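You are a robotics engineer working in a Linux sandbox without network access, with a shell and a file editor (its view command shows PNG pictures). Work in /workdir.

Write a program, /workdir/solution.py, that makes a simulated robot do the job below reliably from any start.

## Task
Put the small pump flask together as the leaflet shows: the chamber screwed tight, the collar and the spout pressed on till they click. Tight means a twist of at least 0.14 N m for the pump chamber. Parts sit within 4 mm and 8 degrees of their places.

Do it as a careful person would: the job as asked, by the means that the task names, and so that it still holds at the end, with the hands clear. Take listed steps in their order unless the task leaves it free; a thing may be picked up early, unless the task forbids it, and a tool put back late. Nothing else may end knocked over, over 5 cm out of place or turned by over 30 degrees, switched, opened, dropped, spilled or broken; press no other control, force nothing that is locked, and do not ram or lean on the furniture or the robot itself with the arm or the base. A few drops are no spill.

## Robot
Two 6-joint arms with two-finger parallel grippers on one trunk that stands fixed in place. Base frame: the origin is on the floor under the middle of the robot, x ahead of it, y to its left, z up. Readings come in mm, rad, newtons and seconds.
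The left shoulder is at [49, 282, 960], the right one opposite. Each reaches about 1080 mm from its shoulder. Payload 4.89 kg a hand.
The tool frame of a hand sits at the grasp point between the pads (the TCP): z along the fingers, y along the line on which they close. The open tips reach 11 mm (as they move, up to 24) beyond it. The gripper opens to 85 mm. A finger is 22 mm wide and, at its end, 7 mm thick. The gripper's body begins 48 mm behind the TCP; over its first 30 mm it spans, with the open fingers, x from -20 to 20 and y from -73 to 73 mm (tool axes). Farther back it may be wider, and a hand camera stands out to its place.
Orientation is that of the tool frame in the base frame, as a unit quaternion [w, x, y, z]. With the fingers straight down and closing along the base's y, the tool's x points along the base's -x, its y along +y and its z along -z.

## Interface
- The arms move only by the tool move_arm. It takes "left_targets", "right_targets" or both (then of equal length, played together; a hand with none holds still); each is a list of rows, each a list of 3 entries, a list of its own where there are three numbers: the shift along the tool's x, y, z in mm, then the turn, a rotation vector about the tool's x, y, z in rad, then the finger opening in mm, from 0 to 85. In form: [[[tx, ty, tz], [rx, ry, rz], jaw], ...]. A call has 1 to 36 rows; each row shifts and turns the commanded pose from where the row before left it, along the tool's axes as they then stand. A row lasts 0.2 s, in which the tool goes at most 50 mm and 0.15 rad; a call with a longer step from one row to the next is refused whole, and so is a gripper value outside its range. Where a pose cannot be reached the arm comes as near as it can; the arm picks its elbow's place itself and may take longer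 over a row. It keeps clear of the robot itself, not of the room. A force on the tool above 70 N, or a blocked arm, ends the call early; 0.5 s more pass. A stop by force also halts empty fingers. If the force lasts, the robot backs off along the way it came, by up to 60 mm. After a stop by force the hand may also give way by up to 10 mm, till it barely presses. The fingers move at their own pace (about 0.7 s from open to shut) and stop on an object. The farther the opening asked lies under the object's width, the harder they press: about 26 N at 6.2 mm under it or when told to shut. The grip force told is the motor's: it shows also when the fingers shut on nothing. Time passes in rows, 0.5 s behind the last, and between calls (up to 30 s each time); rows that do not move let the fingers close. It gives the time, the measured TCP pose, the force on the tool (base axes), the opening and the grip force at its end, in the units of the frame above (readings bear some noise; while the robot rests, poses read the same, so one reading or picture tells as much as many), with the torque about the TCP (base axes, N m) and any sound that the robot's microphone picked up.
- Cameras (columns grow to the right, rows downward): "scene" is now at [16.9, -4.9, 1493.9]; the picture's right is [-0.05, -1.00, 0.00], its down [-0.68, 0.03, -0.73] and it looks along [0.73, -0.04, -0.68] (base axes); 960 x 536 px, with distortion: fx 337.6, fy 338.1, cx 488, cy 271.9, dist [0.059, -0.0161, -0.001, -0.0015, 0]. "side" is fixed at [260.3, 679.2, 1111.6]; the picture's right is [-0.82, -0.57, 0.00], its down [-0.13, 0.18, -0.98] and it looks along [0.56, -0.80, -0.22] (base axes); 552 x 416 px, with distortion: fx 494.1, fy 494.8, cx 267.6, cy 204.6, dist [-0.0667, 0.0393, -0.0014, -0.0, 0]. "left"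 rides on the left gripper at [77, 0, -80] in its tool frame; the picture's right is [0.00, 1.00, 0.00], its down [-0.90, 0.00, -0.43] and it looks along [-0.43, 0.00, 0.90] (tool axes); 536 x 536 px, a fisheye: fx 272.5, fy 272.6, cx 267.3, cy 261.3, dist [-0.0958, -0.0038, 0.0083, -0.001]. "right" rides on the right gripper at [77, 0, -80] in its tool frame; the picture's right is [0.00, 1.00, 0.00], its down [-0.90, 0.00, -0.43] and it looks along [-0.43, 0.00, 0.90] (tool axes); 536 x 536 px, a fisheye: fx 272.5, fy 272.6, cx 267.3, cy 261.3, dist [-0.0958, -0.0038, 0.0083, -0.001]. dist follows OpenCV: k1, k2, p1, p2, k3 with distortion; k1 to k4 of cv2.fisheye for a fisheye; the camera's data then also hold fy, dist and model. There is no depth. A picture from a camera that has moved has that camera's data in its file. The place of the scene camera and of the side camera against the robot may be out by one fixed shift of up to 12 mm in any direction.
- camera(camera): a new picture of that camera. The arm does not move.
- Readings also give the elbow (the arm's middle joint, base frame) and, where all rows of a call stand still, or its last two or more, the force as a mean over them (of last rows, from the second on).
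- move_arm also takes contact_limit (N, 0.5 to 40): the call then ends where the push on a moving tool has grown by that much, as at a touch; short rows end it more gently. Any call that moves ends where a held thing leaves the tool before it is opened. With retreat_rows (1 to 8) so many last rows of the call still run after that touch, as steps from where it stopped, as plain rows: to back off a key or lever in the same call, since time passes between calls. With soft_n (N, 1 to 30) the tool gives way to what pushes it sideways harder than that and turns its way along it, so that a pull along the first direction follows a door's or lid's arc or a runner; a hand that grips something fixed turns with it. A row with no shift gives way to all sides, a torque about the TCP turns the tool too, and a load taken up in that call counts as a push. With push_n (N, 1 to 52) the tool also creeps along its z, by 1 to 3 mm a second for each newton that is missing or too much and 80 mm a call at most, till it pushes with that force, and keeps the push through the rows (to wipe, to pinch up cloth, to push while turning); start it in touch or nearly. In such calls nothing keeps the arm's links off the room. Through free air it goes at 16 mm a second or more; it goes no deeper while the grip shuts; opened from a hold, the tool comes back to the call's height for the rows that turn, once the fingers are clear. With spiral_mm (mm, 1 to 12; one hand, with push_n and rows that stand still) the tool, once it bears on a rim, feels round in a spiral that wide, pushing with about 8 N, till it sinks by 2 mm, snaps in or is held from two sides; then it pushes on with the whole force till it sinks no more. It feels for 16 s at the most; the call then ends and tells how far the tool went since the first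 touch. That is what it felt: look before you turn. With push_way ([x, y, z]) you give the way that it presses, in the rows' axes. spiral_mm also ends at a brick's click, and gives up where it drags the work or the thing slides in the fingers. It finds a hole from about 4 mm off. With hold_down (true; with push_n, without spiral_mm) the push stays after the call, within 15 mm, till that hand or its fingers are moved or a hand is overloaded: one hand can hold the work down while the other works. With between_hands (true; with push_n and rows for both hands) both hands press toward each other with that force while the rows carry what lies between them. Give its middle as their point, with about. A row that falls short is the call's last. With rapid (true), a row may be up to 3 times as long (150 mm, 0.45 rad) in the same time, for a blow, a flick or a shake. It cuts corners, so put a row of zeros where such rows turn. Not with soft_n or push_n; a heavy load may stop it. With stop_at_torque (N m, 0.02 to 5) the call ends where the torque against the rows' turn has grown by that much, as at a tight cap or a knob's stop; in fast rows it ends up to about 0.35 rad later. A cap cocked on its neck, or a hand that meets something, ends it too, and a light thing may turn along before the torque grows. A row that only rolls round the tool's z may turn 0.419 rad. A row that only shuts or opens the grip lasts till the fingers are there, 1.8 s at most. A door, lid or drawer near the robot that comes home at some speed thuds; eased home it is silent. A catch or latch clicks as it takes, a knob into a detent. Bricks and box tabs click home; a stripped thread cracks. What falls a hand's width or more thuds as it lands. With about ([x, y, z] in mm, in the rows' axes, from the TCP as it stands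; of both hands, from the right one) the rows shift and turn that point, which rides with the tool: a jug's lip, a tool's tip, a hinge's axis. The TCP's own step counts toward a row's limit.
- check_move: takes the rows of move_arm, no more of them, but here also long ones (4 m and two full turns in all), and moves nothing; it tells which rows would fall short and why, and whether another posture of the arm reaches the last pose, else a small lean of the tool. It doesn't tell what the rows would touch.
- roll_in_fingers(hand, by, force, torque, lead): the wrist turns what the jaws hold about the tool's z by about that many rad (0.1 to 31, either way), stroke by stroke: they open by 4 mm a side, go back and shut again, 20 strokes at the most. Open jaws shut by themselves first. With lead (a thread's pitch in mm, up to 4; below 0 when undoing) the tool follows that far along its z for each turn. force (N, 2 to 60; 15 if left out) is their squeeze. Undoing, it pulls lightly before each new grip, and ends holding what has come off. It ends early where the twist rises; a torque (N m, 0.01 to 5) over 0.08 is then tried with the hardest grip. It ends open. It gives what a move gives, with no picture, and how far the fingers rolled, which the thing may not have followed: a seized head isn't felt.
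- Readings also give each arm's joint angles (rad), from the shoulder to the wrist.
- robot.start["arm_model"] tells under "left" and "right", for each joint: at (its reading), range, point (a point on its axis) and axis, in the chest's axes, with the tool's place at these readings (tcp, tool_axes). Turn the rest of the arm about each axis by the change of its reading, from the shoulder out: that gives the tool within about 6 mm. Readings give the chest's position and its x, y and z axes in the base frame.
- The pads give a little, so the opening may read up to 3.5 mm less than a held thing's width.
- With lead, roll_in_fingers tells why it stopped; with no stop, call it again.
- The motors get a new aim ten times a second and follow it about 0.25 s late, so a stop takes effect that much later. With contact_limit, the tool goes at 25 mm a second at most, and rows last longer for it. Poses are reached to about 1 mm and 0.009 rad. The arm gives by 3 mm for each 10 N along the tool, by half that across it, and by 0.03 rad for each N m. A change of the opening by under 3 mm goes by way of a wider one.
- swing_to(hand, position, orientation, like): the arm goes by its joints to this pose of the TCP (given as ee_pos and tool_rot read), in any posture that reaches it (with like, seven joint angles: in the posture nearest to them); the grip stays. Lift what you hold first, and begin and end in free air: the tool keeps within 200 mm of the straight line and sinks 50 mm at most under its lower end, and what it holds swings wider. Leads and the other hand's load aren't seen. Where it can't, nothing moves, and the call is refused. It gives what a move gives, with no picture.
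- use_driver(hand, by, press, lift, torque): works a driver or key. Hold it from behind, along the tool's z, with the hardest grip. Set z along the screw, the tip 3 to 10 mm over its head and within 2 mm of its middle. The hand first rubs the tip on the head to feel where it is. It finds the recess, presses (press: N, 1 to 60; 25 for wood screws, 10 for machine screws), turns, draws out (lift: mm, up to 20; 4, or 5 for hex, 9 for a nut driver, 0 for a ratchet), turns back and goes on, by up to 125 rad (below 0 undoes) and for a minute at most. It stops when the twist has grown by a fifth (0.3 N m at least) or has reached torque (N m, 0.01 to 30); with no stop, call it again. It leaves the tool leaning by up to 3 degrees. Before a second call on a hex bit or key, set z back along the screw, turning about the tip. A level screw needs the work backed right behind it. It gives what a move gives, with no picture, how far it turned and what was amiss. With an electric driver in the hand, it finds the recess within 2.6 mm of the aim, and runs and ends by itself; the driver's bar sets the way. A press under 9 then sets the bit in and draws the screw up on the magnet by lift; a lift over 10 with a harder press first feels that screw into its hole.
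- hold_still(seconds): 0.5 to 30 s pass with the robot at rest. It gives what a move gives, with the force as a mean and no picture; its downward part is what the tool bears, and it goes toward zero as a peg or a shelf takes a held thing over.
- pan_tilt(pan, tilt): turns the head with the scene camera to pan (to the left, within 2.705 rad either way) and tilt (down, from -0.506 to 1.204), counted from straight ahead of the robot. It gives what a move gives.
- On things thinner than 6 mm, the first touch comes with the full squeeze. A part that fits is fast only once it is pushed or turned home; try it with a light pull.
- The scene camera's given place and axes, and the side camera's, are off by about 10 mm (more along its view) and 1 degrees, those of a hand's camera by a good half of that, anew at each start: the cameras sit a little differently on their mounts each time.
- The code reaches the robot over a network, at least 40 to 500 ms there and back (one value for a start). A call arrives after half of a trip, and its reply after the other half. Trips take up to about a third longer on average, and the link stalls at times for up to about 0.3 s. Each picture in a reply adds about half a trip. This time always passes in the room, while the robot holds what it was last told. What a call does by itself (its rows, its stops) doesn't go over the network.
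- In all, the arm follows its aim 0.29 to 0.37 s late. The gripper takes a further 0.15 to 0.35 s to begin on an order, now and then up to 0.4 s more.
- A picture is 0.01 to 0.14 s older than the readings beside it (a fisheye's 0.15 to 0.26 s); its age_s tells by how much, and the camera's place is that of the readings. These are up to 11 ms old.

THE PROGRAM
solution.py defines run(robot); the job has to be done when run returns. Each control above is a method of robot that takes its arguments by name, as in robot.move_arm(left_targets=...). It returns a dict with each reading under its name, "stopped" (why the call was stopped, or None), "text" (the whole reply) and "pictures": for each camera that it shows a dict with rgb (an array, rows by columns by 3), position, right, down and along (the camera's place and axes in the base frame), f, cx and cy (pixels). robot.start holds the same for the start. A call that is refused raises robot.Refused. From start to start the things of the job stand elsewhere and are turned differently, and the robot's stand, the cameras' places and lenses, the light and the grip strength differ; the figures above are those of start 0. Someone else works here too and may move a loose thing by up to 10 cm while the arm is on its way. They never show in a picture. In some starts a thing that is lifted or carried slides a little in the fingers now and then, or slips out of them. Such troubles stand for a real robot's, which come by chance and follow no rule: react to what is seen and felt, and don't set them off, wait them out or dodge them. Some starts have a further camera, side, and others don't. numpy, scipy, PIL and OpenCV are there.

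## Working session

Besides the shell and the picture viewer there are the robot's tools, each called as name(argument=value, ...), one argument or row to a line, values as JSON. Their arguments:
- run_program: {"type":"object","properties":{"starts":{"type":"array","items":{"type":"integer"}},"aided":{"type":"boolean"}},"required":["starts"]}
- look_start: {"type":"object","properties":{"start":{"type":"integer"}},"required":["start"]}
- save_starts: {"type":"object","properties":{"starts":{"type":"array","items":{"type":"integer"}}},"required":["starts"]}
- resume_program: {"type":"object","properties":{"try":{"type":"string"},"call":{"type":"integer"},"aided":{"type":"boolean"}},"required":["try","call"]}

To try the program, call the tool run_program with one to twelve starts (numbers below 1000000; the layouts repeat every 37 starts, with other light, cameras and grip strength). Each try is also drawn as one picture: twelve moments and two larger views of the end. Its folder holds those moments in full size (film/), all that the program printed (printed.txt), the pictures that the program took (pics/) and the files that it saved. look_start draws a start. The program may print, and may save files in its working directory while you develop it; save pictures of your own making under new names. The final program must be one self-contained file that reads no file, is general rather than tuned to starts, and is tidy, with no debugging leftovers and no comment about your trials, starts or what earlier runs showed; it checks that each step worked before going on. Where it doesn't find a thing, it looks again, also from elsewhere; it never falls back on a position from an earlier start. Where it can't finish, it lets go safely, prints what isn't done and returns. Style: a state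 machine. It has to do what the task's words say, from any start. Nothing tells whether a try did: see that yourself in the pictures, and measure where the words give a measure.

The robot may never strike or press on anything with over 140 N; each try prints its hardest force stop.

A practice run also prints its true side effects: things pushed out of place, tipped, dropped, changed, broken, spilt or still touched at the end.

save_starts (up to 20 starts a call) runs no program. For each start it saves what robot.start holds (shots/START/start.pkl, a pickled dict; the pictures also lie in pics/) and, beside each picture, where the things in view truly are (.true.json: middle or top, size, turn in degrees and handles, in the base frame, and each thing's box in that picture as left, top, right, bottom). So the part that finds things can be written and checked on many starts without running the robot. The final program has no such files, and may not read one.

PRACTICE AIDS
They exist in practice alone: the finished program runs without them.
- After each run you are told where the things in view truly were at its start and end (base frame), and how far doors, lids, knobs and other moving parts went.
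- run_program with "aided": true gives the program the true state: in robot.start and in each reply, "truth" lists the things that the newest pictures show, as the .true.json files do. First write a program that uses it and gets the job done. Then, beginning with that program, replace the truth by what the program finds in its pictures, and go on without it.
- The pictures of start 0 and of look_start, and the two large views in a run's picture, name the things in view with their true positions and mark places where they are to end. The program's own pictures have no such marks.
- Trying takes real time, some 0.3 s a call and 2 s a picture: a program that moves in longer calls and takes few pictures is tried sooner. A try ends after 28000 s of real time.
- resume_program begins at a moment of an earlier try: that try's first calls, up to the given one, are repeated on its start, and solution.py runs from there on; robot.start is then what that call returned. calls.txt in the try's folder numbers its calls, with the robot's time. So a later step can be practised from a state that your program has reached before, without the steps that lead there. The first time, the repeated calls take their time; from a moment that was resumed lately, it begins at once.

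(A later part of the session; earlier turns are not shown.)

run_program(
  starts=[0,1,2,3,4,5,6,7,8,9,10,12],
  aided=true,
)

```text
start 0: the program ran to its end; ended at 30 s after 22 calls; force stops 0; side effects: none; picture: runs/012_start0/film.png
truly, at the start (base frame, mm): small pump flask middle [844.0, -4.0, 817.0], turned -101.0 degrees; neck gasket middle [710.0, 123.0, 747.0], turned -116.0 degrees; short siphon middle [855.0, 241.0, 827.0], turned -97.0 degrees; air valve middle [774.0, 205.0, 756.0], turned -95.0 degrees; pump spring middle [679.0, -138.0, 757.0], turned -105.0 degrees; pump bellows middle [796.0, -146.0, 760.0], turned -105.0 degrees; red plunger middle [719.0, -222.0, 752.0], turned -112.0 degrees; pump chamber middle [866.0, 147.0, 764.0], turned -83.0 degrees; top collar middle [906.0, -231.0, 751.0], turned -118.0 degrees; flask spout middle [716.0, -47.0, 751.0], turned -168.0 degrees; wooden valve holder middle [774.0, 205.0, 748.0], turned -95.0 degrees; wooden siphon holder middle [855.0, 241.0, 770.0], turned -97.0 degrees; new seal middle [780.0, 440.0, 744.0], turned 180.0 degrees; black thumb nut middle [745.0, 530.0, 747.0], turned 180.0 degrees; brass ring nut middle [920.0, 380.0, 746.0], turned 180.0 degrees; flask leaflet middle [1026.0, 114.0, 883.0], turned -87.0 degrees
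truly, at the end (base frame, mm): small pump flask middle [844.0, -4.0, 817.0], turned -101.0 degrees; neck gasket middle [710.0, 123.0, 747.0], turned -116.0 degrees; short siphon middle [855.0, 241.0, 827.0], turned -97.0 degrees; air valve middle [774.0, 205.0, 756.0], turned -95.0 degrees; pump spring middle [679.0, -138.0, 757.0], turned -105.0 degrees; pump bellows middle [796.0, -146.0, 760.0], turned -105.0 degrees; red plunger middle [719.0, -222.0, 752.0], turned -112.0 degrees; pump chamber middle [866.0, 147.0, 764.0], turned -83.0 degrees; top collar middle [906.0, -231.0, 751.0], turned -118.0 degrees; flask spout middle [716.0, -47.0, 751.0], turned -168.0 degrees; wooden valve holder middle [774.0, 205.0, 748.0], turned -95.0 degrees; flask leaflet middle [1026.0, 114.0, 883.0], turned -87.0 degrees; wooden siphon holder middle [855.0, 241.0, 770.0], turned -97.0 degrees; brass ring nut middle [920.0, 380.0, 746.0], turned 180.0 degrees; new seal middle [780.0, 440.0, 744.0], turned 180.0 degrees

start 1: the program ran to its end; ended at 30 s after 22 calls; force stops 0; side effects: none; picture: runs/012_start1/film.png
truly, at the start (base frame, mm): small pump flask middle [873.0, -5.0, 817.0], turned -99.0 degrees; neck gasket middle [745.0, 95.0, 747.0], turned -123.0 degrees; short siphon middle [867.0, 223.0, 827.0], turned -84.0 degrees; air valve middle [693.0, 185.0, 756.0], turned -84.0 degrees; pump spring middle [712.0, -88.0, 757.0], turned -61.0 degrees; pump bellows middle [807.0, -150.0, 760.0], turned -89.0 degrees; red plunger middle [736.0, -224.0, 752.0], turned -88.0 degrees; pump chamber middle [832.0, 137.0, 764.0], turned -93.0 degrees; top collar middle [897.0, -198.0, 751.0], turned -54.0 degrees; flask spout middle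 [703.0, 9.0, 751.0], turned -151.0 degrees; wooden valve holder middle [693.0, 185.0, 748.0], turned -84.0 degrees
truly, at the end (base frame, mm): small pump flask middle [873.0, -5.0, 817.0], turned -99.0 degrees; neck gasket middle [745.0, 95.0, 747.0], turned -123.0 degrees; short siphon middle [867.0, 223.0, 827.0], turned -84.0 degrees; air valve middle [693.0, 185.0, 756.0], turned -84.0 degrees; pump spring middle [712.0, -88.0, 757.0], turned -61.0 degrees; pump bellows middle [807.0, -150.0, 760.0], turned -89.0 degrees; red plunger middle [736.0, -224.0, 752.0], turned -88.0 degrees; pump chamber middle [832.0, 137.0, 764.0], turned -93.0 degrees; top collar middle [897.0, -198.0, 751.0], turned -54.0 degrees; flask spout middle [703.0, 9.0, 751.0], turned -151.0 degrees; wooden siphon holder middle [867.0, 223.0, 770.0], turned -84.0 degrees; wooden valve holder middle [693.0, 185.0, 748.0], turned -84.0 degrees; flask leaflet middle [1047.0, 145.0, 883.0], turned -91.0 degrees; brass ring nut middle [920.0, 380.0, 746.0], turned 180.0 degrees; new seal middle [780.0, 440.0, 744.0], turned 180.0 degrees

start 2: the program ran to its end; ended at 31 s after 22 calls; force stops 0; side effects: none; picture: runs/012_start2/film.png
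truly, at the start (base frame, mm): small pump flask middle [819.0, -9.0, 817.0], turned -79.0 degrees; neck gasket middle [707.0, 100.0, 747.0], turned -98.0 degrees; short siphon middle [840.0, 269.0, 827.0], turned -88.0 degrees; air valve middle [743.0, 235.0, 756.0], turned -87.0 degrees; pump spring middle [818.0, -229.0, 757.0], turned -72.0 degrees; pump bellows middle [836.0, -156.0, 760.0], turned -100.0 degrees; red plunger middle [729.0, -225.0, 752.0], turned -75.0 degrees; pump chamber middle [851.0, 166.0, 764.0], turned -124.0 degrees; top collar middle [948.0, -175.0, 751.0], turned -94.0 degrees; flask spout middle [707.0, 23.0, 751.0], turned -159.0 degrees; wooden valve holder middle [743.0, 235.0, 748.0], turned -87.0 degrees
truly, at the end (base frame, mm): small pump flask middle [819.0, -9.0, 817.0], turned -79.0 degrees; neck gasket middle [707.0, 100.0, 747.0], turned -98.0 degrees; short siphon middle [840.0, 269.0, 827.0], turned -88.0 degrees; air valve middle [743.0, 235.0, 756.0], turned -87.0 degrees; pump spring middle [818.0, -229.0, 757.0], turned -72.0 degrees; pump bellows middle [836.0, -156.0, 760.0], turned -100.0 degrees; red plunger middle [729.0, -225.0, 752.0], turned -75.0 degrees; pump chamber middle [851.0, 166.0, 764.0], turned -124.0 degrees; top collar middle [948.0, -175.0, 751.0], turned -94.0 degrees; flask spout middle [707.0, 23.0, 751.0], turned -159.0 degrees; flask leaflet middle [1005.0, 91.0, 883.0], turned -92.0 degrees; wooden valve holder middle [743.0, 235.0, 748.0], turned -87.0 degrees; wooden siphon holder middle [840.0, 269.0, 770.0], turned -88.0 degrees; brass ring nut middle [920.0, 380.0, 746.0], turned 180.0 degrees; new seal middle [780.0, 440.0, 744.0], turned 180.0 degrees

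start 3: the program ran to its end; ended at 34 s after 22 calls; force stops 0; side effects: none; picture: runs/012_start3/film.png
truly, at the start (base frame, mm): small pump flask middle [815.0, -12.0, 817.0], turned -97.0 degrees; neck gasket middle [764.0, 109.0, 747.0], turned -89.0 degrees; short siphon middle [875.0, 263.0, 827.0], turned -65.0 degrees; air valve middle [749.0, 207.0, 756.0], turned -106.0 degrees; pump spring middle [695.0, -94.0, 757.0], turned -60.0 degrees; pump bellows middle [854.0, -132.0, 760.0], turned -93.0 degrees; red plunger middle [700.0, -227.0, 752.0], turned -92.0 degrees; pump chamber middle [904.0, 154.0, 764.0], turned -76.0 degrees; top collar middle [875.0, -208.0, 751.0], turned -92.0 degrees; flask spout middle [698.0, 5.0, 751.0], turned -153.0 degrees; wooden valve holder middle [749.0, 207.0, 748.0], turned -106.0 degrees
truly, at the end (base frame, mm): small pump flask middle [815.0, -12.0, 817.0], turned -97.0 degrees; neck gasket middle [764.0, 109.0, 747.0], turned -89.0 degrees; short siphon middle [875.0, 263.0, 827.0], turned -65.0 degrees; air valve middle [749.0, 207.0, 756.0], turned -106.0 degrees; pump spring middle [695.0, -94.0, 757.0], turned -60.0 degrees; pump bellows middle [854.0, -132.0, 760.0], turned -93.0 degrees; red plunger middle [700.0, -227.0, 752.0], turned -92.0 degrees; pump chamber middle [904.0, 154.0, 764.0], turned -76.0 degrees; top collar middle [875.0, -208.0, 751.0], turned -92.0 degrees; flask spout middle [698.0, 5.0, 751.0], turned -153.0 degrees; wooden valve holder middle [749.0, 207.0, 748.0], turned -106.0 degrees; flask leaflet middle [1042.0, 81.0, 883.0], turned -91.0 degrees; wooden siphon holder middle [875.0, 263.0, 770.0], turned -65.0 degrees; brass ring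 nut middle [920.0, 380.0, 746.0], turned 180.0 degrees; new seal middle [780.0, 440.0, 744.0], turned 180.0 degrees

start 4: the program ran to its end; ended at 31 s after 22 calls; force stops 0; side effects: none; picture: runs/012_start4/film.png
truly, at the start (base frame, mm): small pump flask middle [869.0, -2.0, 817.0], turned -88.0 degrees; neck gasket middle [743.0, 55.0, 747.0], turned -75.0 degrees; short siphon middle [840.0, 227.0, 827.0], turned -82.0 degrees; air valve middle [728.0, 245.0, 756.0], turned -100.0 degrees; pump spring middle [743.0, -126.0, 757.0], turned -60.0 degrees; pump bellows middle [811.0, -139.0, 760.0], turned -81.0 degrees; red plunger middle [705.0, -206.0, 752.0], turned -125.0 degrees; pump chamber middle [871.0, 129.0, 764.0], turned -112.0 degrees; top collar middle [920.0, -200.0, 751.0], turned -108.0 degrees; flask spout middle [695.0, -25.0, 751.0], turned -172.0 degrees; wooden valve holder middle [728.0, 245.0, 748.0], turned -100.0 degrees
truly, at the end (base frame, mm): small pump flask middle [869.0, -2.0, 817.0], turned -88.0 degrees; neck gasket middle [743.0, 55.0, 747.0], turned -75.0 degrees; short siphon middle [840.0, 227.0, 827.0], turned -82.0 degrees; air valve middle [728.0, 245.0, 756.0], turned -100.0 degrees; pump spring middle [743.0, -126.0, 757.0], turned -60.0 degrees; pump bellows middle [811.0, -139.0, 760.0], turned -81.0 degrees; red plunger middle [705.0, -206.0, 752.0], turned -125.0 degrees; pump chamber middle [871.0, 129.0, 764.0], turned -112.0 degrees; top collar middle [920.0, -200.0, 751.0], turned -108.0 degrees; flask spout middle [695.0, -25.0, 751.0], turned -172.0 degrees; wooden siphon holder middle [840.0, 227.0, 770.0], turned -82.0 degrees; flask leaflet middle [1043.0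, 120.0, 883.0], turned -87.0 degrees; wooden valve holder middle [728.0, 245.0, 748.0], turned -100.0 degrees; brass ring nut middle [920.0, 380.0, 746.0], turned 180.0 degrees; new seal middle [780.0, 440.0, 744.0], turned 180.0 degrees

start 5: the program ran to its end; ended at 37 s after 22 calls; force stops 0; side effects: none; picture: runs/012_start5/film.png
truly, at the start (base frame, mm): small pump flask middle [813.0, -14.0, 817.0], turned -92.0 degrees; neck gasket middle [706.0, 122.0, 747.0], turned -76.0 degrees; short siphon middle [868.0, 229.0, 827.0], turned -122.0 degrees; air valve middle [708.0, 228.0, 756.0], turned -120.0 degrees; pump spring middle [710.0, -126.0, 757.0], turned -99.0 degrees; pump bellows middle [811.0, -168.0, 760.0], turned -59.0 degrees; red plunger middle [702.0, -211.0, 752.0], turned -79.0 degrees; pump chamber middle [866.0, 120.0, 764.0], turned -100.0 degrees; top collar middle [916.0, -196.0, 751.0], turned -81.0 degrees; flask spout middle [692.0, 34.0, 751.0], turned -174.0 degrees; wooden valve holder middle [708.0, 228.0, 748.0], turned -120.0 degrees
truly, at the end (base frame, mm): small pump flask middle [813.0, -14.0, 817.0], turned -92.0 degrees; neck gasket middle [706.0, 122.0, 747.0], turned -76.0 degrees; short siphon middle [868.0, 229.0, 827.0], turned -122.0 degrees; air valve middle [708.0, 228.0, 756.0], turned -120.0 degrees; pump spring middle [710.0, -126.0, 757.0], turned -99.0 degrees; pump bellows middle [811.0, -168.0, 760.0], turned -59.0 degrees; red plunger middle [702.0, -211.0, 752.0], turned -79.0 degrees; pump chamber middle [866.0, 120.0, 764.0], turned -100.0 degrees; top collar middle [916.0, -196.0, 751.0], turned -81.0 degrees; flask spout middle [692.0, 34.0, 751.0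], turned -174.0 degrees; wooden siphon holder middle [868.0, 229.0, 770.0], turned -122.0 degrees; flask leaflet middle [1042.0, 54.0, 883.0], turned -91.0 degrees; wooden valve holder middle [708.0, 228.0, 748.0], turned -120.0 degrees; brass ring nut middle [920.0, 380.0, 746.0], turned 180.0 degrees; new seal middle [780.0, 440.0, 744.0], turned 180.0 degrees

start 6: the program ran to its end; ended at 37 s after 22 calls; force stops 0; side effects: none; picture: runs/012_start6/film.png
truly, at the start (base frame, mm): small pump flask middle [868.0, 3.0, 817.0], turned -85.0 degrees; neck gasket middle [744.0, 107.0, 747.0], turned -66.0 degrees; short siphon middle [878.0, 261.0, 827.0], turned -105.0 degrees; air valve middle [782.0, 201.0, 756.0], turned -111.0 degrees; pump spring middle [695.0, -157.0, 757.0], turned -80.0 degrees; pump bellows middle [809.0, -141.0, 760.0], turned -83.0 degrees; red plunger middle [736.0, -242.0, 752.0], turned -106.0 degrees; pump chamber middle [873.0, 163.0, 764.0], turned -110.0 degrees; top collar middle [907.0, -133.0, 751.0], turned -86.0 degrees; flask spout middle [717.0, -44.0, 751.0], turned -141.0 degrees; wooden valve holder middle [782.0, 201.0, 748.0], turned -111.0 degrees; new seal middle [780.0, 440.0, 744.0], turned 180.0 degrees; wooden siphon holder middle [878.0, 261.0, 770.0], turned -105.0 degrees; black thumb nut middle [745.0, 530.0, 747.0], turned 180.0 degrees; brass ring nut middle [920.0, 380.0, 746.0], turned 180.0 degrees
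truly, at the end (base frame, mm): small pump flask middle [868.0, 3.0, 817.0], turned -85.0 degrees; neck gasket middle [744.0, 107.0, 747.0], turned -66.0 degrees; short siphon middle [878.0, 261.0, 827.0], turned -105.0 degrees; air valve middle [782.0, 201.0, 756.0], turned -111.0 degrees; pump spring middle [695.0, -157.0, 757.0], turned -80.0 degrees; pump bellows middle [809.0, -141.0, 760.0], turned -83.0 degrees; red plunger middle [736.0, -242.0, 752.0], turned -106.0 degrees; pump chamber middle [873.0, 163.0, 764.0], turned -110.0 degrees; top collar middle [907.0, -133.0, 751.0], turned -86.0 degrees; flask spout middle [717.0, -44.0, 751.0], turned -141.0 degrees; wooden valve holder middle [782.0, 201.0, 748.0], turned -111.0 degrees; wooden siphon holder middle [878.0, 261.0, 770.0], turned -105.0 degrees; flask leaflet middle [1048.0, 172.0, 883.0], turned -89.0 degrees; brass ring nut middle [920.0, 380.0, 746.0], turned 180.0 degrees; new seal middle [780.0, 440.0, 744.0], turned 180.0 degrees

start 7: the program ran to its end; ended at 35 s after 22 calls; force stops 0; side effects: none; picture: runs/012_start7/film.png
truly, at the start (base frame, mm): small pump flask middle [899.0, -6.0, 817.0], turned -101.0 degrees; neck gasket middle [718.0, 8.0, 747.0], turned -108.0 degrees; short siphon middle [895.0, 232.0, 827.0], turned -102.0 degrees; air valve middle [712.0, 250.0, 756.0], turned -102.0 degrees; pump spring middle [729.0, -109.0, 757.0], turned -97.0 degrees; pump bellows middle [847.0, -149.0, 760.0], turned -73.0 degrees; red plunger middle [769.0, -209.0, 752.0], turned -71.0 degrees; pump chamber middle [899.0, 130.0, 764.0], turned -84.0 degrees; top collar middle [938.0, -197.0, 751.0], turned -85.0 degrees; flask spout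 middle [782.0, -12.0, 751.0], turned -168.0 degrees; wooden valve holder middle [712.0, 250.0, 748.0], turned -102.0 degrees
truly, at the end (base frame, mm): small pump flask middle [899.0, -6.0, 817.0], turned -101.0 degrees; neck gasket middle [718.0, 8.0, 747.0], turned -108.0 degrees; short siphon middle [895.0, 232.0, 827.0], turned -102.0 degrees; air valve middle [712.0, 250.0, 756.0], turned -102.0 degrees; pump spring middle [729.0, -109.0, 757.0], turned -97.0 degrees; pump bellows middle [847.0, -149.0, 760.0], turned -73.0 degrees; red plunger middle [769.0, -209.0, 752.0], turned -71.0 degrees; pump chamber middle [899.0, 130.0, 764.0], turned -84.0 degrees; top collar middle [938.0, -197.0, 751.0], turned -85.0 degrees; flask spout middle [782.0, -12.0, 751.0], turned -168.0 degrees; wooden siphon holder middle [895.0, 232.0, 770.0], turned -102.0 degrees; flask leaflet middle [1057.0, 164.0, 883.0], turned -90.0 degrees; wooden valve holder middle [712.0, 250.0, 748.0], turned -102.0 degrees; brass ring nut middle [920.0, 380.0, 746.0], turned 180.0 degrees; new seal middle [780.0, 440.0, 744.0], turned 180.0 degrees

start 8: the program ran to its end; ended at 31 s after 22 calls; force stops 0; side effects: none; picture: runs/012_start8/film.png
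truly, at the start (base frame, mm): small pump flask middle [860.0, -2.0, 817.0], turned -80.0 degrees; neck gasket middle [707.0, 95.0, 747.0], turned -101.0 degrees; short siphon middle [886.0, 278.0, 827.0], turned -108.0 degrees; air valve middle [736.0, 220.0, 756.0], turned -76.0 degrees; pump spring middle [746.0, -53.0, 757.0], turned -90.0 degrees; pump bellows middle [826.0, -153.0, 760.0], turned -80.0 degrees; red plunger middle [736.0, -214.0, 752.0], turned -119.0 degrees; pump chamber middle [862.0, 141.0, 764.0], turned -116.0 degrees; top collar middle [923.0, -173.0, 751.0], turned -104.0 degrees; flask spout middle [694.0, -65.0, 751.0], turned 172.0 degrees; wooden valve holder middle [736.0, 220.0, 748.0], turned -76.0 degrees; new seal middle [780.0, 440.0, 744.0], turned 180.0 degrees; wooden siphon holder middle [886.0, 278.0, 770.0], turned -108.0 degrees; black thumb nut middle [745.0, 530.0, 747.0], turned 180.0 degrees
truly, at the end (base frame, mm): small pump flask middle [860.0, -2.0, 817.0], turned -80.0 degrees; neck gasket middle [707.0, 95.0, 747.0], turned -101.0 degrees; short siphon middle [886.0, 278.0, 827.0], turned -108.0 degrees; air valve middle [736.0, 220.0, 756.0], turned -76.0 degrees; pump spring middle [746.0, -53.0, 757.0], turned -90.0 degrees; pump bellows middle [826.0, -153.0, 760.0], turned -80.0 degrees; red plunger middle [736.0, -214.0, 752.0], turned -119.0 degrees; pump chamber middle [862.0, 141.0, 764.0], turned -116.0 degrees; top collar middle [923.0, -173.0, 751.0], turned -104.0 degrees; flask spout middle [694.0, -65.0, 751.0], turned 172.0 degrees; flask leaflet middle [1027.0, 117.0, 883.0], turned -92.0 degrees; wooden valve holder middle [736.0, 220.0, 748.0], turned -76.0 degrees; wooden siphon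 holder middle [886.0, 278.0, 770.0], turned -108.0 degrees; brass ring nut middle [920.0, 380.0, 746.0], turned 180.0 degrees; new seal middle [780.0, 440.0, 744.0], turned 180.0 degrees

start 9: the program ran to its end; ended at 41 s after 22 calls; force stops 0; side effects: none; picture: runs/012_start9/film.png
truly, at the start (base frame, mm): small pump flask middle [882.0, -6.0, 817.0], turned -94.0 degrees; neck gasket middle [725.0, 75.0, 747.0], turned -109.0 degrees; short siphon middle [832.0, 247.0, 827.0], turned -74.0 degrees; air valve middle [682.0, 199.0, 756.0], turned -88.0 degrees; pump spring middle [729.0, -106.0, 757.0], turned -107.0 degrees; pump bellows middle [788.0, -128.0, 760.0], turned -99.0 degrees; red plunger middle [749.0, -212.0, 752.0], turned -81.0 degrees; pump chamber middle [818.0, 130.0, 764.0], turned -95.0 degrees; top collar middle [918.0, -193.0, 751.0], turned -122.0 degrees; flask spout middle [717.0, -28.0, 751.0], turned -153.0 degrees; wooden valve holder middle [682.0, 199.0, 748.0], turned -88.0 degrees; wooden siphon holder middle [832.0, 247.0, 770.0], turned -74.0 degrees; new seal middle [780.0, 440.0, 744.0], turned 180.0 degrees
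truly, at the end (base frame, mm): small pump flask middle [882.0, -6.0, 817.0], turned -94.0 degrees; neck gasket middle [725.0, 75.0, 747.0], turned -109.0 degrees; short siphon middle [832.0, 247.0, 827.0], turned -74.0 degrees; air valve middle [682.0, 199.0, 756.0], turned -88.0 degrees; pump spring middle [729.0, -106.0, 757.0], turned -107.0 degrees; pump bellows middle [788.0, -128.0, 760.0], turned -99.0 degrees; red plunger middle [749.0, -212.0, 752.0], turned -81.0 degrees; pump chamber middle [818.0, 130.0, 764.0], turned -95.0 degrees; top collar middle [918.0, -193.0, 751.0], turned -122.0 degrees; flask spout middle [717.0, -28.0, 751.0], turned -153.0 degrees; wooden siphon holder middle [832.0, 247.0, 770.0], turned -74.0 degrees; flask leaflet middle [1040.0, 78.0, 883.0], turned -91.0 degrees; wooden valve holder middle [682.0, 199.0, 748.0], turned -88.0 degrees; brass ring nut middle [920.0, 380.0, 746.0], turned 180.0 degrees; new seal middle [780.0, 440.0, 744.0], turned 180.0 degrees

start 10: the program ran to its end; ended at 29 s after 22 calls; force stops 0; side effects: none; picture: runs/012_start10/film.png
truly, at the start (base frame, mm): small pump flask middle [843.0, -8.0, 817.0], turned -87.0 degrees; neck gasket middle [723.0, 119.0, 747.0], turned -120.0 degrees; short siphon middle [834.0, 253.0, 827.0], turned -122.0 degrees; air valve middle [740.0, 208.0, 756.0], turned -124.0 degrees; pump spring middle [710.0, -151.0, 757.0], turned -91.0 degrees; pump bellows middle [793.0, -135.0, 760.0], turned -99.0 degrees; red plunger middle [769.0, -234.0, 752.0], turned -119.0 degrees; pump chamber middle [863.0, 129.0, 764.0], turned -106.0 degrees; top collar middle [860.0, -225.0, 751.0], turned -88.0 degrees; flask spout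 middle [716.0, -16.0, 751.0], turned -153.0 degrees; wooden valve holder middle [740.0, 208.0, 748.0], turned -124.0 degrees
truly, at the end (base frame, mm): small pump flask middle [843.0, -8.0, 817.0], turned -87.0 degrees; neck gasket middle [723.0, 119.0, 747.0], turned -120.0 degrees; short siphon middle [834.0, 253.0, 827.0], turned -122.0 degrees; air valve middle [740.0, 208.0, 756.0], turned -124.0 degrees; pump spring middle [710.0, -151.0, 757.0], turned -91.0 degrees; pump bellows middle [793.0, -135.0, 760.0], turned -99.0 degrees; red plunger middle [769.0, -234.0, 752.0], turned -119.0 degrees; pump chamber middle [863.0, 129.0, 764.0], turned -106.0 degrees; top collar middle [860.0, -225.0, 751.0], turned -88.0 degrees; flask spout middle [716.0, -16.0, 751.0], turned -153.0 degrees; flask leaflet middle [1034.0, 119.0, 883.0], turned -83.0 degrees; wooden valve holder middle [740.0, 208.0, 748.0], turned -124.0 degrees; wooden siphon holder middle [834.0, 253.0, 770.0], turned -122.0 degrees; brass ring nut middle [920.0, 380.0, 746.0], turned 180.0 degrees; new seal middle [780.0, 440.0, 744.0], turned 180.0 degrees

start 12: the program ran to its end; ended at 29 s after 22 calls; force stops 0; side effects: none; picture: runs/012_start12/film.png
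truly, at the start (base frame, mm): small pump flask middle [866.0, -1.0, 817.0], turned -103.0 degrees; neck gasket middle [747.0, 70.0, 747.0], turned -68.0 degrees; short siphon middle [878.0, 220.0, 827.0], turned -102.0 degrees; air valve middle [772.0, 240.0, 756.0], turned -89.0 degrees; pump spring middle [755.0, -137.0, 757.0], turned -82.0 degrees; pump bellows middle [822.0, -132.0, 760.0], turned -94.0 degrees; red plunger middle [772.0, -209.0, 752.0], turned -101.0 degrees; pump chamber middle [856.0, 130.0, 764.0], turned -93.0 degrees; top collar middle [938.0, -163.0, 751.0], turned -94.0 degrees; flask spout middle [722.0, -58.0, 751.0], turned 153.0 degrees
truly, at the end (base frame, mm): small pump flask middle [866.0, -1.0, 817.0], turned -103.0 degrees; neck gasket middle [747.0, 70.0, 747.0], turned -68.0 degrees; short siphon middle [878.0, 220.0, 827.0], turned -102.0 degrees; air valve middle [772.0, 240.0, 756.0], turned -89.0 degrees; pump spring middle [755.0, -137.0, 757.0], turned -82.0 degrees; pump bellows middle [822.0, -132.0, 760.0], turned -94.0 degrees; red plunger middle [772.0, -209.0, 752.0], turned -101.0 degrees; pump chamber middle [856.0, 130.0, 764.0], turned -93.0 degrees; top collar middle [938.0, -163.0, 751.0], turned -94.0 degrees; flask spout middle [722.0, -58.0, 751.0], turned 153.0 degrees; wooden siphon holder middle [878.0, 220.0, 770.0], turned -102.0 degrees; wooden valve holder middle [772.0, 240.0, 748.0], turned -89.0 degrees; flask leaflet middle [1051.0, 172.0, 883.0], turned -87.0 degrees; brass ring nut middle [920.0, 380.0, 746.0], turned 180.0 degrees; new seal middle [780.0, 440.0, 744.0], turned 180.0 degrees
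```

```bash
cd /workdir; ls -ld --time-style=full-iso runs/*
```

```text
drwxr-xr-x 4 agent agent 4096 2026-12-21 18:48:08.255301311 +0000 runs/002_start0
drwxr-xr-x 4 agent agent 4096 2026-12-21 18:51:52.883309053 +0000 runs/003_start0
drwxr-xr-x 4 agent agent 4096 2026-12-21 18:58:41.711323142 +0000 runs/005_start0
drwxr-xr-x 4 agent agent 4096 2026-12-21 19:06:08.239338532 +0000 runs/006_start0
drwxr-xr-x 4 agent agent 4096 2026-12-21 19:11:03.507348708 +0000 runs/007_start0
drwxr-xr-x 4 agent agent 4096 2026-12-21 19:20:35.455368420 +0000 runs/008_start0
drwxr-xr-x 4 agent agent 4096 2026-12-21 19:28:22.399384513 +0000 runs/009_start0
drwxr-xr-x 4 agent agent 4096 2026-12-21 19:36:41.155401702 +0000 runs/010_start0
drwxr-xr-x 4 agent agent 4096 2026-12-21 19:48:26.019425995 +0000 runs/011_start0
drwxr-xr-x 4 agent agent 4096 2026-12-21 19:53:20.447436142 +0000 runs/012_start0
drwxr-xr-x 4 agent agent 4096 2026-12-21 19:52:50.547435112 +0000 runs/012_start1
drwxr-xr-x 4 agent agent 4096 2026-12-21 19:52:50.303435103 +0000 runs/012_start10
drwxr-xr-x 4 agent agent 4096 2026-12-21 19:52:47.847435018 +0000 runs/012_start12
drwxr-xr-x 4 agent agent 4096 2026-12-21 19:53:17.199436030 +0000 runs/012_start2
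drwxr-xr-x 4 agent agent 4096 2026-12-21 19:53:50.555437180 +0000 runs/012_start3
drwxr-xr-x 4 agent agent 4096 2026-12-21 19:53:43.755436945 +0000 runs/012_start4
drwxr-xr-x 4 agent agent 4096 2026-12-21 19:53:51.971437228 +0000 runs/012_start5
drwxr-xr-x 4 agent agent 4096 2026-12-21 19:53:51.839437224 +0000 runs/012_start6
drwxr-xr-x 4 agent agent 4096 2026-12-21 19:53:20.435436142 +0000 runs/012_start7
drwxr-xr-x 4 agent agent 4096 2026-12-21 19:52:49.431435073 +0000 runs/012_start8
drwxr-xr-x 4 agent agent 4096 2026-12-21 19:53:22.243436204 +0000 runs/012_start9
```

```bash
cd /workdir; ls; ls dev runs; cat dev/base2.py; cat dev/geo.py; cat dev/mont.py
```

```text
dev
pics
runs
shots
solution.py
start0
v
dev:
base.py
base2.py
geo.py
mont.py

runs:
002_start0
003_start0
005_start0
006_start0
007_start0
008_start0
009_start0
010_start0
011_start0
012_start0
012_start1
012_start10
012_start12
012_start2
012_start3
012_start4
012_start5
012_start6
012_start7
012_start8
012_start9
import math, json, pickle
import numpy as np, cv2
from scipy.spatial.transform import Rotation as Rot
np.set_printoptions(precision=2, suppress=True, linewidth=200)
DOWN = Rot.from_quat([0, 1, 0, 0])
UP = np.array([0, 0, 1.])
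BASE = {'left': np.array([60, 420.]), 'right': np.array([60, -420.])}
def rot_of(q): return Rot.from_quat([q[1], q[2], q[3], q[0]])
def ori(yaw=0, pitch=0, roll=0):
    return Rot.from_euler('z', yaw, degrees=True) * Rot.from_euler('y', -pitch, degrees=True) * Rot.from_euler('x', roll, degrees=True) * DOWN
def tip(w): return 11 + 0.93 * (math.sqrt(57.15 ** 2 - (w / 2 - 4.9) ** 2) - 43)
def azim(h, p): return math.degrees(math.atan2(p[1] - BASE[h][1], p[0] - BASE[h][0]))

class Bot:
    def __init__(s, robot):
        s.robot = robot; s.r = dict(robot.start); s.n = 0
        s.truth = {}
        s.take(robot.start)
        s.jaw = {h: min(85, s.r[h + '_gripper_width']) for h in BASE}
        s.cp = {h: s.pos(h) for h in BASE}; s.cR = {h: s.rot(h) for h in BASE}
    def take(s, r):
        s.r.update(r); s.last = r
        for x in r.get('truth') or []: s.truth[x['name'].split()[-1]] = x
        return r
    def pos(s, h): return np.array(s.r[h + '_ee_pos'], float)
    def rot(s, h): return rot_of(s.r[h + '_tool_rot'])
    def sync(s, h): s.cp[h], s.cR[h] = s.pos(h), s.rot(h)
    def path(s, h, poses, what='', **kw):
        while poses:
            rows = []; p0, R0 = s.cp[h], s.cR[h]
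            for p, R in poses[:36]:
                rows.append([R0.inv().apply(p - p0).tolist(), (R0.inv() * R).as_rotvec().tolist(), float(s.jaw[h])]); p0, R0 = p, R
            poses = poses[36:]
            r = s.take(s.robot.move_arm(**{h + '_targets': rows}, **kw))
            s.cp[h], s.cR[h] = p0, R0
            s.log(h, what)
            if r['stopped'] or any('reach' in k for k in r) or 'push_n' in kw or 'soft_n' in kw:
                s.sync(h); break
        return r
    def go(s, h, p, R=None, jaw=None, step=40, rest=0, turn=0.14, **kw):
        if jaw is not None: s.jaw[h] = jaw
        p = np.array(p, float); p0, R0 = s.cp[h], s.cR[h]; R = R0 if R is None else R
        w = (R0.inv() * R).as_rotvec()
        n = max(1, math.ceil(np.linalg.norm(p - p0) / step), math.ceil(np.linalg.norm(w) / turn))
        return s.path(h, [(p0 + (p - p0) * k / n, R0 * Rot.from_rotvec(w * k / n)) for k in range(1, n + 1)] + [(p, R)] * rest, 'go %s' % p, **kw)
    def by(s, h, d, **kw): return s.go(h, s.cp[h] + d, **kw)
    def grip(s, h, w): s.jaw[h] = w; return s.path(h, [(s.cp[h], s.cR[h])] * 3, 'grip %s' % w)
    def log(s, h, what=''):
        r = s.r
        extra = {k: v for k, v in s.last.items() if k not in s.robot.start and k not in('truth',) and 'stopped' not in k and 'joints allow' not in k and 'mean force' not in k}
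        print(f"[{r['clock']:.1f}] {h} {what} -> {r[h+'_ee_pos']} F {s.last.get(h+'_mean force', r[h+'_ft_force'])} T {r[h+'_torque']} w {r[h+'_gripper_width']} g {r[h+'_grip_force']} {(s.last.get('stopped') or '')[:75]} {extra or ''}")
    def snap(s, cam, name=None):
        r = s.take(s.robot.camera(camera=cam)); p = r['pictures'][cam]
        if name:
            s.n += 1; name = '%02d_%s' % (s.n, name)
            cv2.imwrite(name + '.png', p['rgb'][:, :, ::-1])
            pickle.dump(dict(p, hand=cam, truth=dict(s.truth), readings={k: v for k, v in s.r.items() if k not in ('pictures', 'arm_model')}), open(name + '.pkl', 'wb'))
        return p
    def tell(s, *ns):
        for n in ns:
            t = s.truth[n]; print('   TRUE', n, t['centre'], 'yaw', t['yaw'], 'tilt', t['tilt'], t['foot_top_z'], {k: v for k, v in t.items() if k not in ('name', 'centre', 'yaw', 'tilt', 'foot_top_z', 'size')})
    def axis(s):
        t = s.truth['flask']; a = math.radians(t['yaw'])
        return np.array([t['centre'][0] - 18.5 * math.cos(a), t['centre'][1] - 18.5 * math.sin(a), 0])

PARTS = {  # hand, width, tip height over the part's foot, height
 'gasket': ('left', 48, 8.5, 14), 'siphon': ('left', 16, 134, 146), 'chamber': ('left', 58, 29, 49), 'valve': ('left', 14, 12, 19),
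 'spring': ('right', 24, 23, 35), 'bellows': ('right', 49, 28, 40), 'plunger': ('right', 40, 12, 24), 'collar': ('right', 58, 8, 22)}
def pick(b, n, pitch=20):
    h, w, bite, H = PARTS[n]
    t = b.truth[n]; P = np.array([*t['centre'][:2], t['foot_top_z'][0]])
    R = ori(azim(h, P), pitch)
    tcp = P + UP * (bite + 4) - R.apply([0, 0, tip(w) - 4])
    b.go(h, [*b.cp[h][:2], 1010]); b.go(h, [*tcp[:2], 1010], R, jaw=85)
    b.go(h, tcp + UP * 55, rest=2); b.snap(h, n + '_look')
    P2 = np.array([*b.truth[n]['centre'][:2], P[2]]); tcp += P2 - P
    b.go(h, tcp + UP * 30, jaw=min(85, w + 20)); b.go(h, tcp, step=4, contact_limit=5)
    b.grip(h, 0); b.snap(h, n + '_held'); b.tell(n)
    off = b.rot(h).inv().apply(P2 - b.pos(h))
    b.by(h, UP * 15, step=3); b.by(h, UP * 45, step=10)
    b.go(h, [*b.cp[h][:2], 1000 + bite])
    return h, off
def place(b, n, h, off, entry, seat, pitch=20, release=True):
    A = b.axis(); R = ori(azim(h, A), pitch)
    at = lambda z: A + UP * z - R.apply(off)
    b.go(h, [*at(0)[:2], b.cp[h][2]], R); b.go(h, at(entry + 15), step=15); b.go(h, at(entry + 4), step=2, rest=2)
    b.snap(h, n + '_over'); b.tell(n, 'flask')
    b.go(h, at(entry - 4), step=1, contact_limit=4)
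    if not b.last['stopped'] and entry - seat > 30: b.go(h, at(seat + 22), step=5, contact_limit=4)
    if not b.last['stopped']: b.go(h, at(seat - 3), step=1, contact_limit=4)
    print('   foot at', b.pos(h) + b.rot(h).apply(off))
    b.snap(h, n + '_in'); b.tell(n, 'flask')
    if release:
        b.grip(h, min(85, PARTS[n][1] + 8)); b.by(h, UP * 45, step=8, rest=1); b.snap(h, n + '_done'); b.tell(n, 'flask')
def turn(b, h, C, deg, n, dz=0, **kw):
    p0, R0 = b.cp[h], b.cR[h]; poses = []
    for k in range(1, n + 1):
        Q = Rot.from_euler('z', deg * k / n, degrees=True)
        poses.append((C + Q.apply(p0 - C) + UP * dz * k / n, Q * R0))
    return b.path(h, poses, 'turn %s' % deg, **kw)
def give(R, F):
    return R.apply(R.inv().apply(F) * [0.15, 0.15, 0.3])
def twist(b, h, C):
    F = np.array(b.last.get(h + '_mean force', b.r[h + '_ft_force']))
    return b.r[h + '_torque'][2] + np.cross((b.pos(h) - C) / 1000, F)[2]
def yaw_of(R):
    y = R.apply([0, 1, 0]); return math.degrees(math.atan2(-y[0], y[1]))
def screw(b, h):
    C = b.axis()
    b.grip(h, 66); turn(b, h, C, 55, 7)
    for s in range(12):
        b.grip(h, 50); b.by(h, -UP * 4, step=4)
        turn(b, h, C, -110, 14 if s < 6 else 22, dz=-0.92, stop_at_torque=0.2)
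        if b.last['stopped']:
            for k in range(6):
                turn(b, h, C, -4, 1); b.take(b.robot.hold_still(seconds=0.5)); T = twist(b, h, C); print('   twist', T)
                if T > 0.3: break
            b.grip(h, 68); break
        b.jaw[h] = 66; b.by(h, UP * 4, rest=2)
        turn(b, h, C, 110, 14)
    b.by(h, UP * 50, rest=1); b.snap(h, 'chamber_done'); b.tell('chamber', 'flask')
import numpy as np, cv2, pickle
def project(cam, P):
    P = np.asarray(P, float) - np.asarray(cam['position'])
    x, y, z = P @ np.asarray(cam['right']), P @ np.asarray(cam['down']), P @ np.asarray(cam['along'])
    k = cam['dist']
    if cam['model'] == 'fisheye':
        r = np.hypot(x, y) + 1e-9; t = np.arctan2(r, z); t2 = t * t
        s = t * (1 + t2 * (k[0] + t2 * (k[1] + t2 * (k[2] + t2 * k[3])))) / r
        return np.stack([cam['cx'] + cam['f'] * x * s, cam['cy'] + cam['fy'] * y * s], -1)
    a, b = x / z, y / z; r2 = a * a + b * b; s = 1 + r2 * (k[0] + r2 * (k[1] + r2 * k[4]))
    return np.stack([cam['cx'] + cam['f'] * (a * s + 2 * k[2] * a * b + k[3] * (r2 + 2 * a * a)), cam['cy'] + cam['fy'] * (b * s + k[2] * (r2 + 2 * b * b) + 2 * k[3] * a * b)], -1)
def plane(cam, o, u, v, w, h, res):
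    U, V = np.meshgrid(np.arange(-w / 2, w / 2, res), np.arange(-h / 2, h / 2, res))
    P = np.asarray(o) + U[..., None] * np.asarray(u) + V[..., None] * np.asarray(v)
    m = project(cam, P).astype(np.float32)
    return cv2.remap(cam['rgb'], m[..., 0], m[..., 1], cv2.INTER_CUBIC)[:, :, ::-1]
def load(f): return pickle.load(open(f, 'rb'))
def look_at(cam, P, span, n=400):
    P = np.asarray(P, float); d = P - cam['position']; d /= np.linalg.norm(d)
    u = np.cross(d, [0, 0, 1.]); u /= np.linalg.norm(u); v = np.cross(d, u)
    return plane(cam, P, u, v, span, span, span / n)[:n, :n]
import sys,cv2,numpy as np,glob,os
def mont(files,out,cols=3,scale=1.0,crop=None,gamma=0.75):
    ims=[]
    for f in files:
        im=cv2.imread(f) if isinstance(f,str) else f
        if crop: im=im[crop[1]:crop[3],crop[0]:crop[2]]
        im=(255*(im/255.)**gamma).astype(np.uint8)
        im=cv2.resize(im,None,fx=scale,fy=scale,interpolation=cv2.INTER_CUBIC if scale>1 else cv2.INTER_AREA)
        if isinstance(f,str): cv2.putText(im,'/'.join(f.split('/')[-2:])[-34:],(4,16),0,0.5,(0,255,255),1)
        ims.append(im)
    H=max(i.shape[0] for i in ims);W=max(i.shape[1] for i in ims)
    ims=[np.pad(i,((0,H-i.shape[0]),(0,W-i.shape[1]),(0,0))) for i in ims]
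    while len(ims)%cols: ims.append(np.zeros_like(ims[0]))
    cv2.imwrite(out,np.vstack([np.hstack(ims[i:i+cols]) for i in range(0,len(ims),cols)]))
if __name__=='__main__':
    out,cols,scale,crop=sys.argv[1:5]
    mont(sys.argv[5:],out,int(cols),float(scale),None if crop=='-' else [int(x) for x in crop.split(',')])
```

```bash
cd /workdir; ls runs/012_start0 runs/012_start0/pics runs/011_start0 runs/010_start0 runs/006_start0 | head -150; tail -40 solution.py
```

```text
runs/006_start0:
01_gasket_look.pkl
01_gasket_look.png
02_gasket_held.pkl
02_gasket_held.png
03_gasket_over.pkl
03_gasket_over.png
04_gasket_in.pkl
04_gasket_in.png
05_gasket_done.pkl
05_gasket_done.png
06_siphon_look.pkl
06_siphon_look.png
07_siphon_held.pkl
07_siphon_held.png
08_siphon_over.pkl
08_siphon_over.png
09_siphon_in.pkl
09_siphon_in.png
10_siphon_done.pkl
10_siphon_done.png
11_chamber_look.pkl
11_chamber_look.png
12_chamber_held.pkl
12_chamber_held.png
13_chamber_over.pkl
13_chamber_over.png
14_chamber_in.pkl
14_chamber_in.png
calls.txt
film
film.png
pics
printed.txt
solution.py

runs/010_start0:
01_chamber_done.pkl
01_chamber_done.png
02_valve_look.pkl
02_valve_look.png
03_valve_held.pkl
03_valve_held.png
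04_valve_over.pkl
04_valve_over.png
05_valve_in.pkl
05_valve_in.png
06_valve_done.pkl
06_valve_done.png
07_spring_look.pkl
07_spring_look.png
08_spring_held.pkl
08_spring_held.png
09_spring_over.pkl
09_spring_over.png
10_spring_in.pkl
10_spring_in.png
11_spring_done.pkl
11_spring_done.png
12_bellows_look.pkl
12_bellows_look.png
13_bellows_held.pkl
13_bellows_held.png
14_bellows_over.pkl
14_bellows_over.png
15_bellows_in.pkl
15_bellows_in.png
16_bellows_done.pkl
16_bellows_done.png
17_plunger_look.pkl
17_plunger_look.png
18_plunger_held.pkl
18_plunger_held.png
19_plunger_over.pkl
19_plunger_over.png
20_plunger_in.pkl
20_plunger_in.png
21_plunger_done.pkl
21_plunger_done.png
22_collar_look.pkl
22_collar_look.png
23_collar_held.pkl
23_collar_held.png
24_collar_over.pkl
24_collar_over.png
25_collar_in.pkl
25_collar_in.png
calls.txt
film
film.png
pics
printed.txt
solution.py

runs/011_start0:
01_collar_push.pkl
01_collar_push.png
02_collar_done.pkl
02_collar_done.png
03_spout_look.pkl
03_spout_look.png
04_spout_held.pkl
04_spout_held.png
05_spout_over.pkl
05_spout_over.png
06_spout_in.pkl
06_spout_in.png
07_spout_push.pkl
07_spout_push.png
calls.txt
film
film.png
pics
printed.txt
solution.py

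runs/012_start0:
01_survey.pkl
01_survey.png
02_survey.pkl
02_survey.png
03_survey.pkl
03_survey.png
04_survey.pkl
04_survey.png
05_survey.pkl
05_survey.png
06_survey.pkl
06_survey.png
07_survey.pkl
07_survey.png
08_survey.pkl
08_survey.png
09_survey.pkl
09_survey.png
10_survey.pkl
10_survey.png
calls.txt
film
film.png
pics
printed.txt
solution.py

runs/012_start0/pics:
000_left.json
000_left.png
000_right.json
000_right.png
000_scene.json
    print('   foot at', b.pos(h) + b.rot(h).apply(off))
    b.snap(h, n + '_in'); b.tell(n, 'flask')
    if release:
        b.grip(h, min(85, PARTS[n][1] + 8)); b.by(h, UP * 45, step=8, rest=1); b.snap(h, n + '_done'); b.tell(n, 'flask')
def turn(b, h, C, deg, n, dz=0, **kw):
    p0, R0 = b.cp[h], b.cR[h]; poses = []
    for k in range(1, n + 1):
        Q = Rot.from_euler('z', deg * k / n, degrees=True)
        poses.append((C + Q.apply(p0 - C) + UP * dz * k / n, Q * R0))
    return b.path(h, poses, 'turn %s' % deg, **kw)
def give(R, F):
    return R.apply(R.inv().apply(F) * [0.15, 0.15, 0.3])
def twist(b, h, C):
    F = np.array(b.last.get(h + '_mean force', b.r[h + '_ft_force']))
    return b.r[h + '_torque'][2] + np.cross((b.pos(h) - C) / 1000, F)[2]
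def yaw_of(R):
    y = R.apply([0, 1, 0]); return math.degrees(math.atan2(-y[0], y[1]))
def screw(b, h):
    C = b.axis()
    b.grip(h, 66); turn(b, h, C, 55, 7)
    for s in range(12):
        b.grip(h, 50); b.by(h, -UP * 4, step=4)
        turn(b, h, C, -110, 14 if s < 6 else 22, dz=-0.92, stop_at_torque=0.2)
        if b.last['stopped']:
            for k in range(6):
                turn(b, h, C, -4, 1); b.take(b.robot.hold_still(seconds=0.5)); T = twist(b, h, C); print('   twist', T)
                if T > 0.3: break
            b.grip(h, 68); break
        b.jaw[h] = 66; b.by(h, UP * 4, rest=2)
        turn(b, h, C, 110, 14)
    b.by(h, UP * 50, rest=1); b.snap(h, 'chamber_done'); b.tell('chamber', 'flask')
VIEWS = {'left': [((740, 250, 1050), 0, 0), ((790, 90, 1020), 0, 0), ((810, 170, 960), 60, 5), ((800, 150, 960), -20, 20), ((810, 110, 960), -90, 5)],
         'right': [((740, -220, 1050), 0, 0), ((790, -70, 1020), 0, 0), ((810, -170, 960), -60, 5), ((800, -140, 960), 20, 20), ((810, -100, 960), 90, 5)]}
def run(robot):
    b = Bot(robot); b.log = lambda *a: None
    for h, s in (('right', -1), ('left', 1)):
        if h == 'right': b.go('left', [560, 330, 1080])
        for p, yaw, pitch in VIEWS[h]:
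            b.go(h, p, ori(yaw, pitch)); b.snap(h, 'survey')
        if h == 'right': b.go(h, [560, s * 330, 1080], ori(0, 0))
```

```bash
cd /workdir; python3 dev/mont.py v/s0.png 4 0.85 - runs/012_start0/*_survey.png; python3 dev/mont.py v/s1.png 4 0.85 - runs/012_start5/*_survey.png
```

```text
(no output)
```

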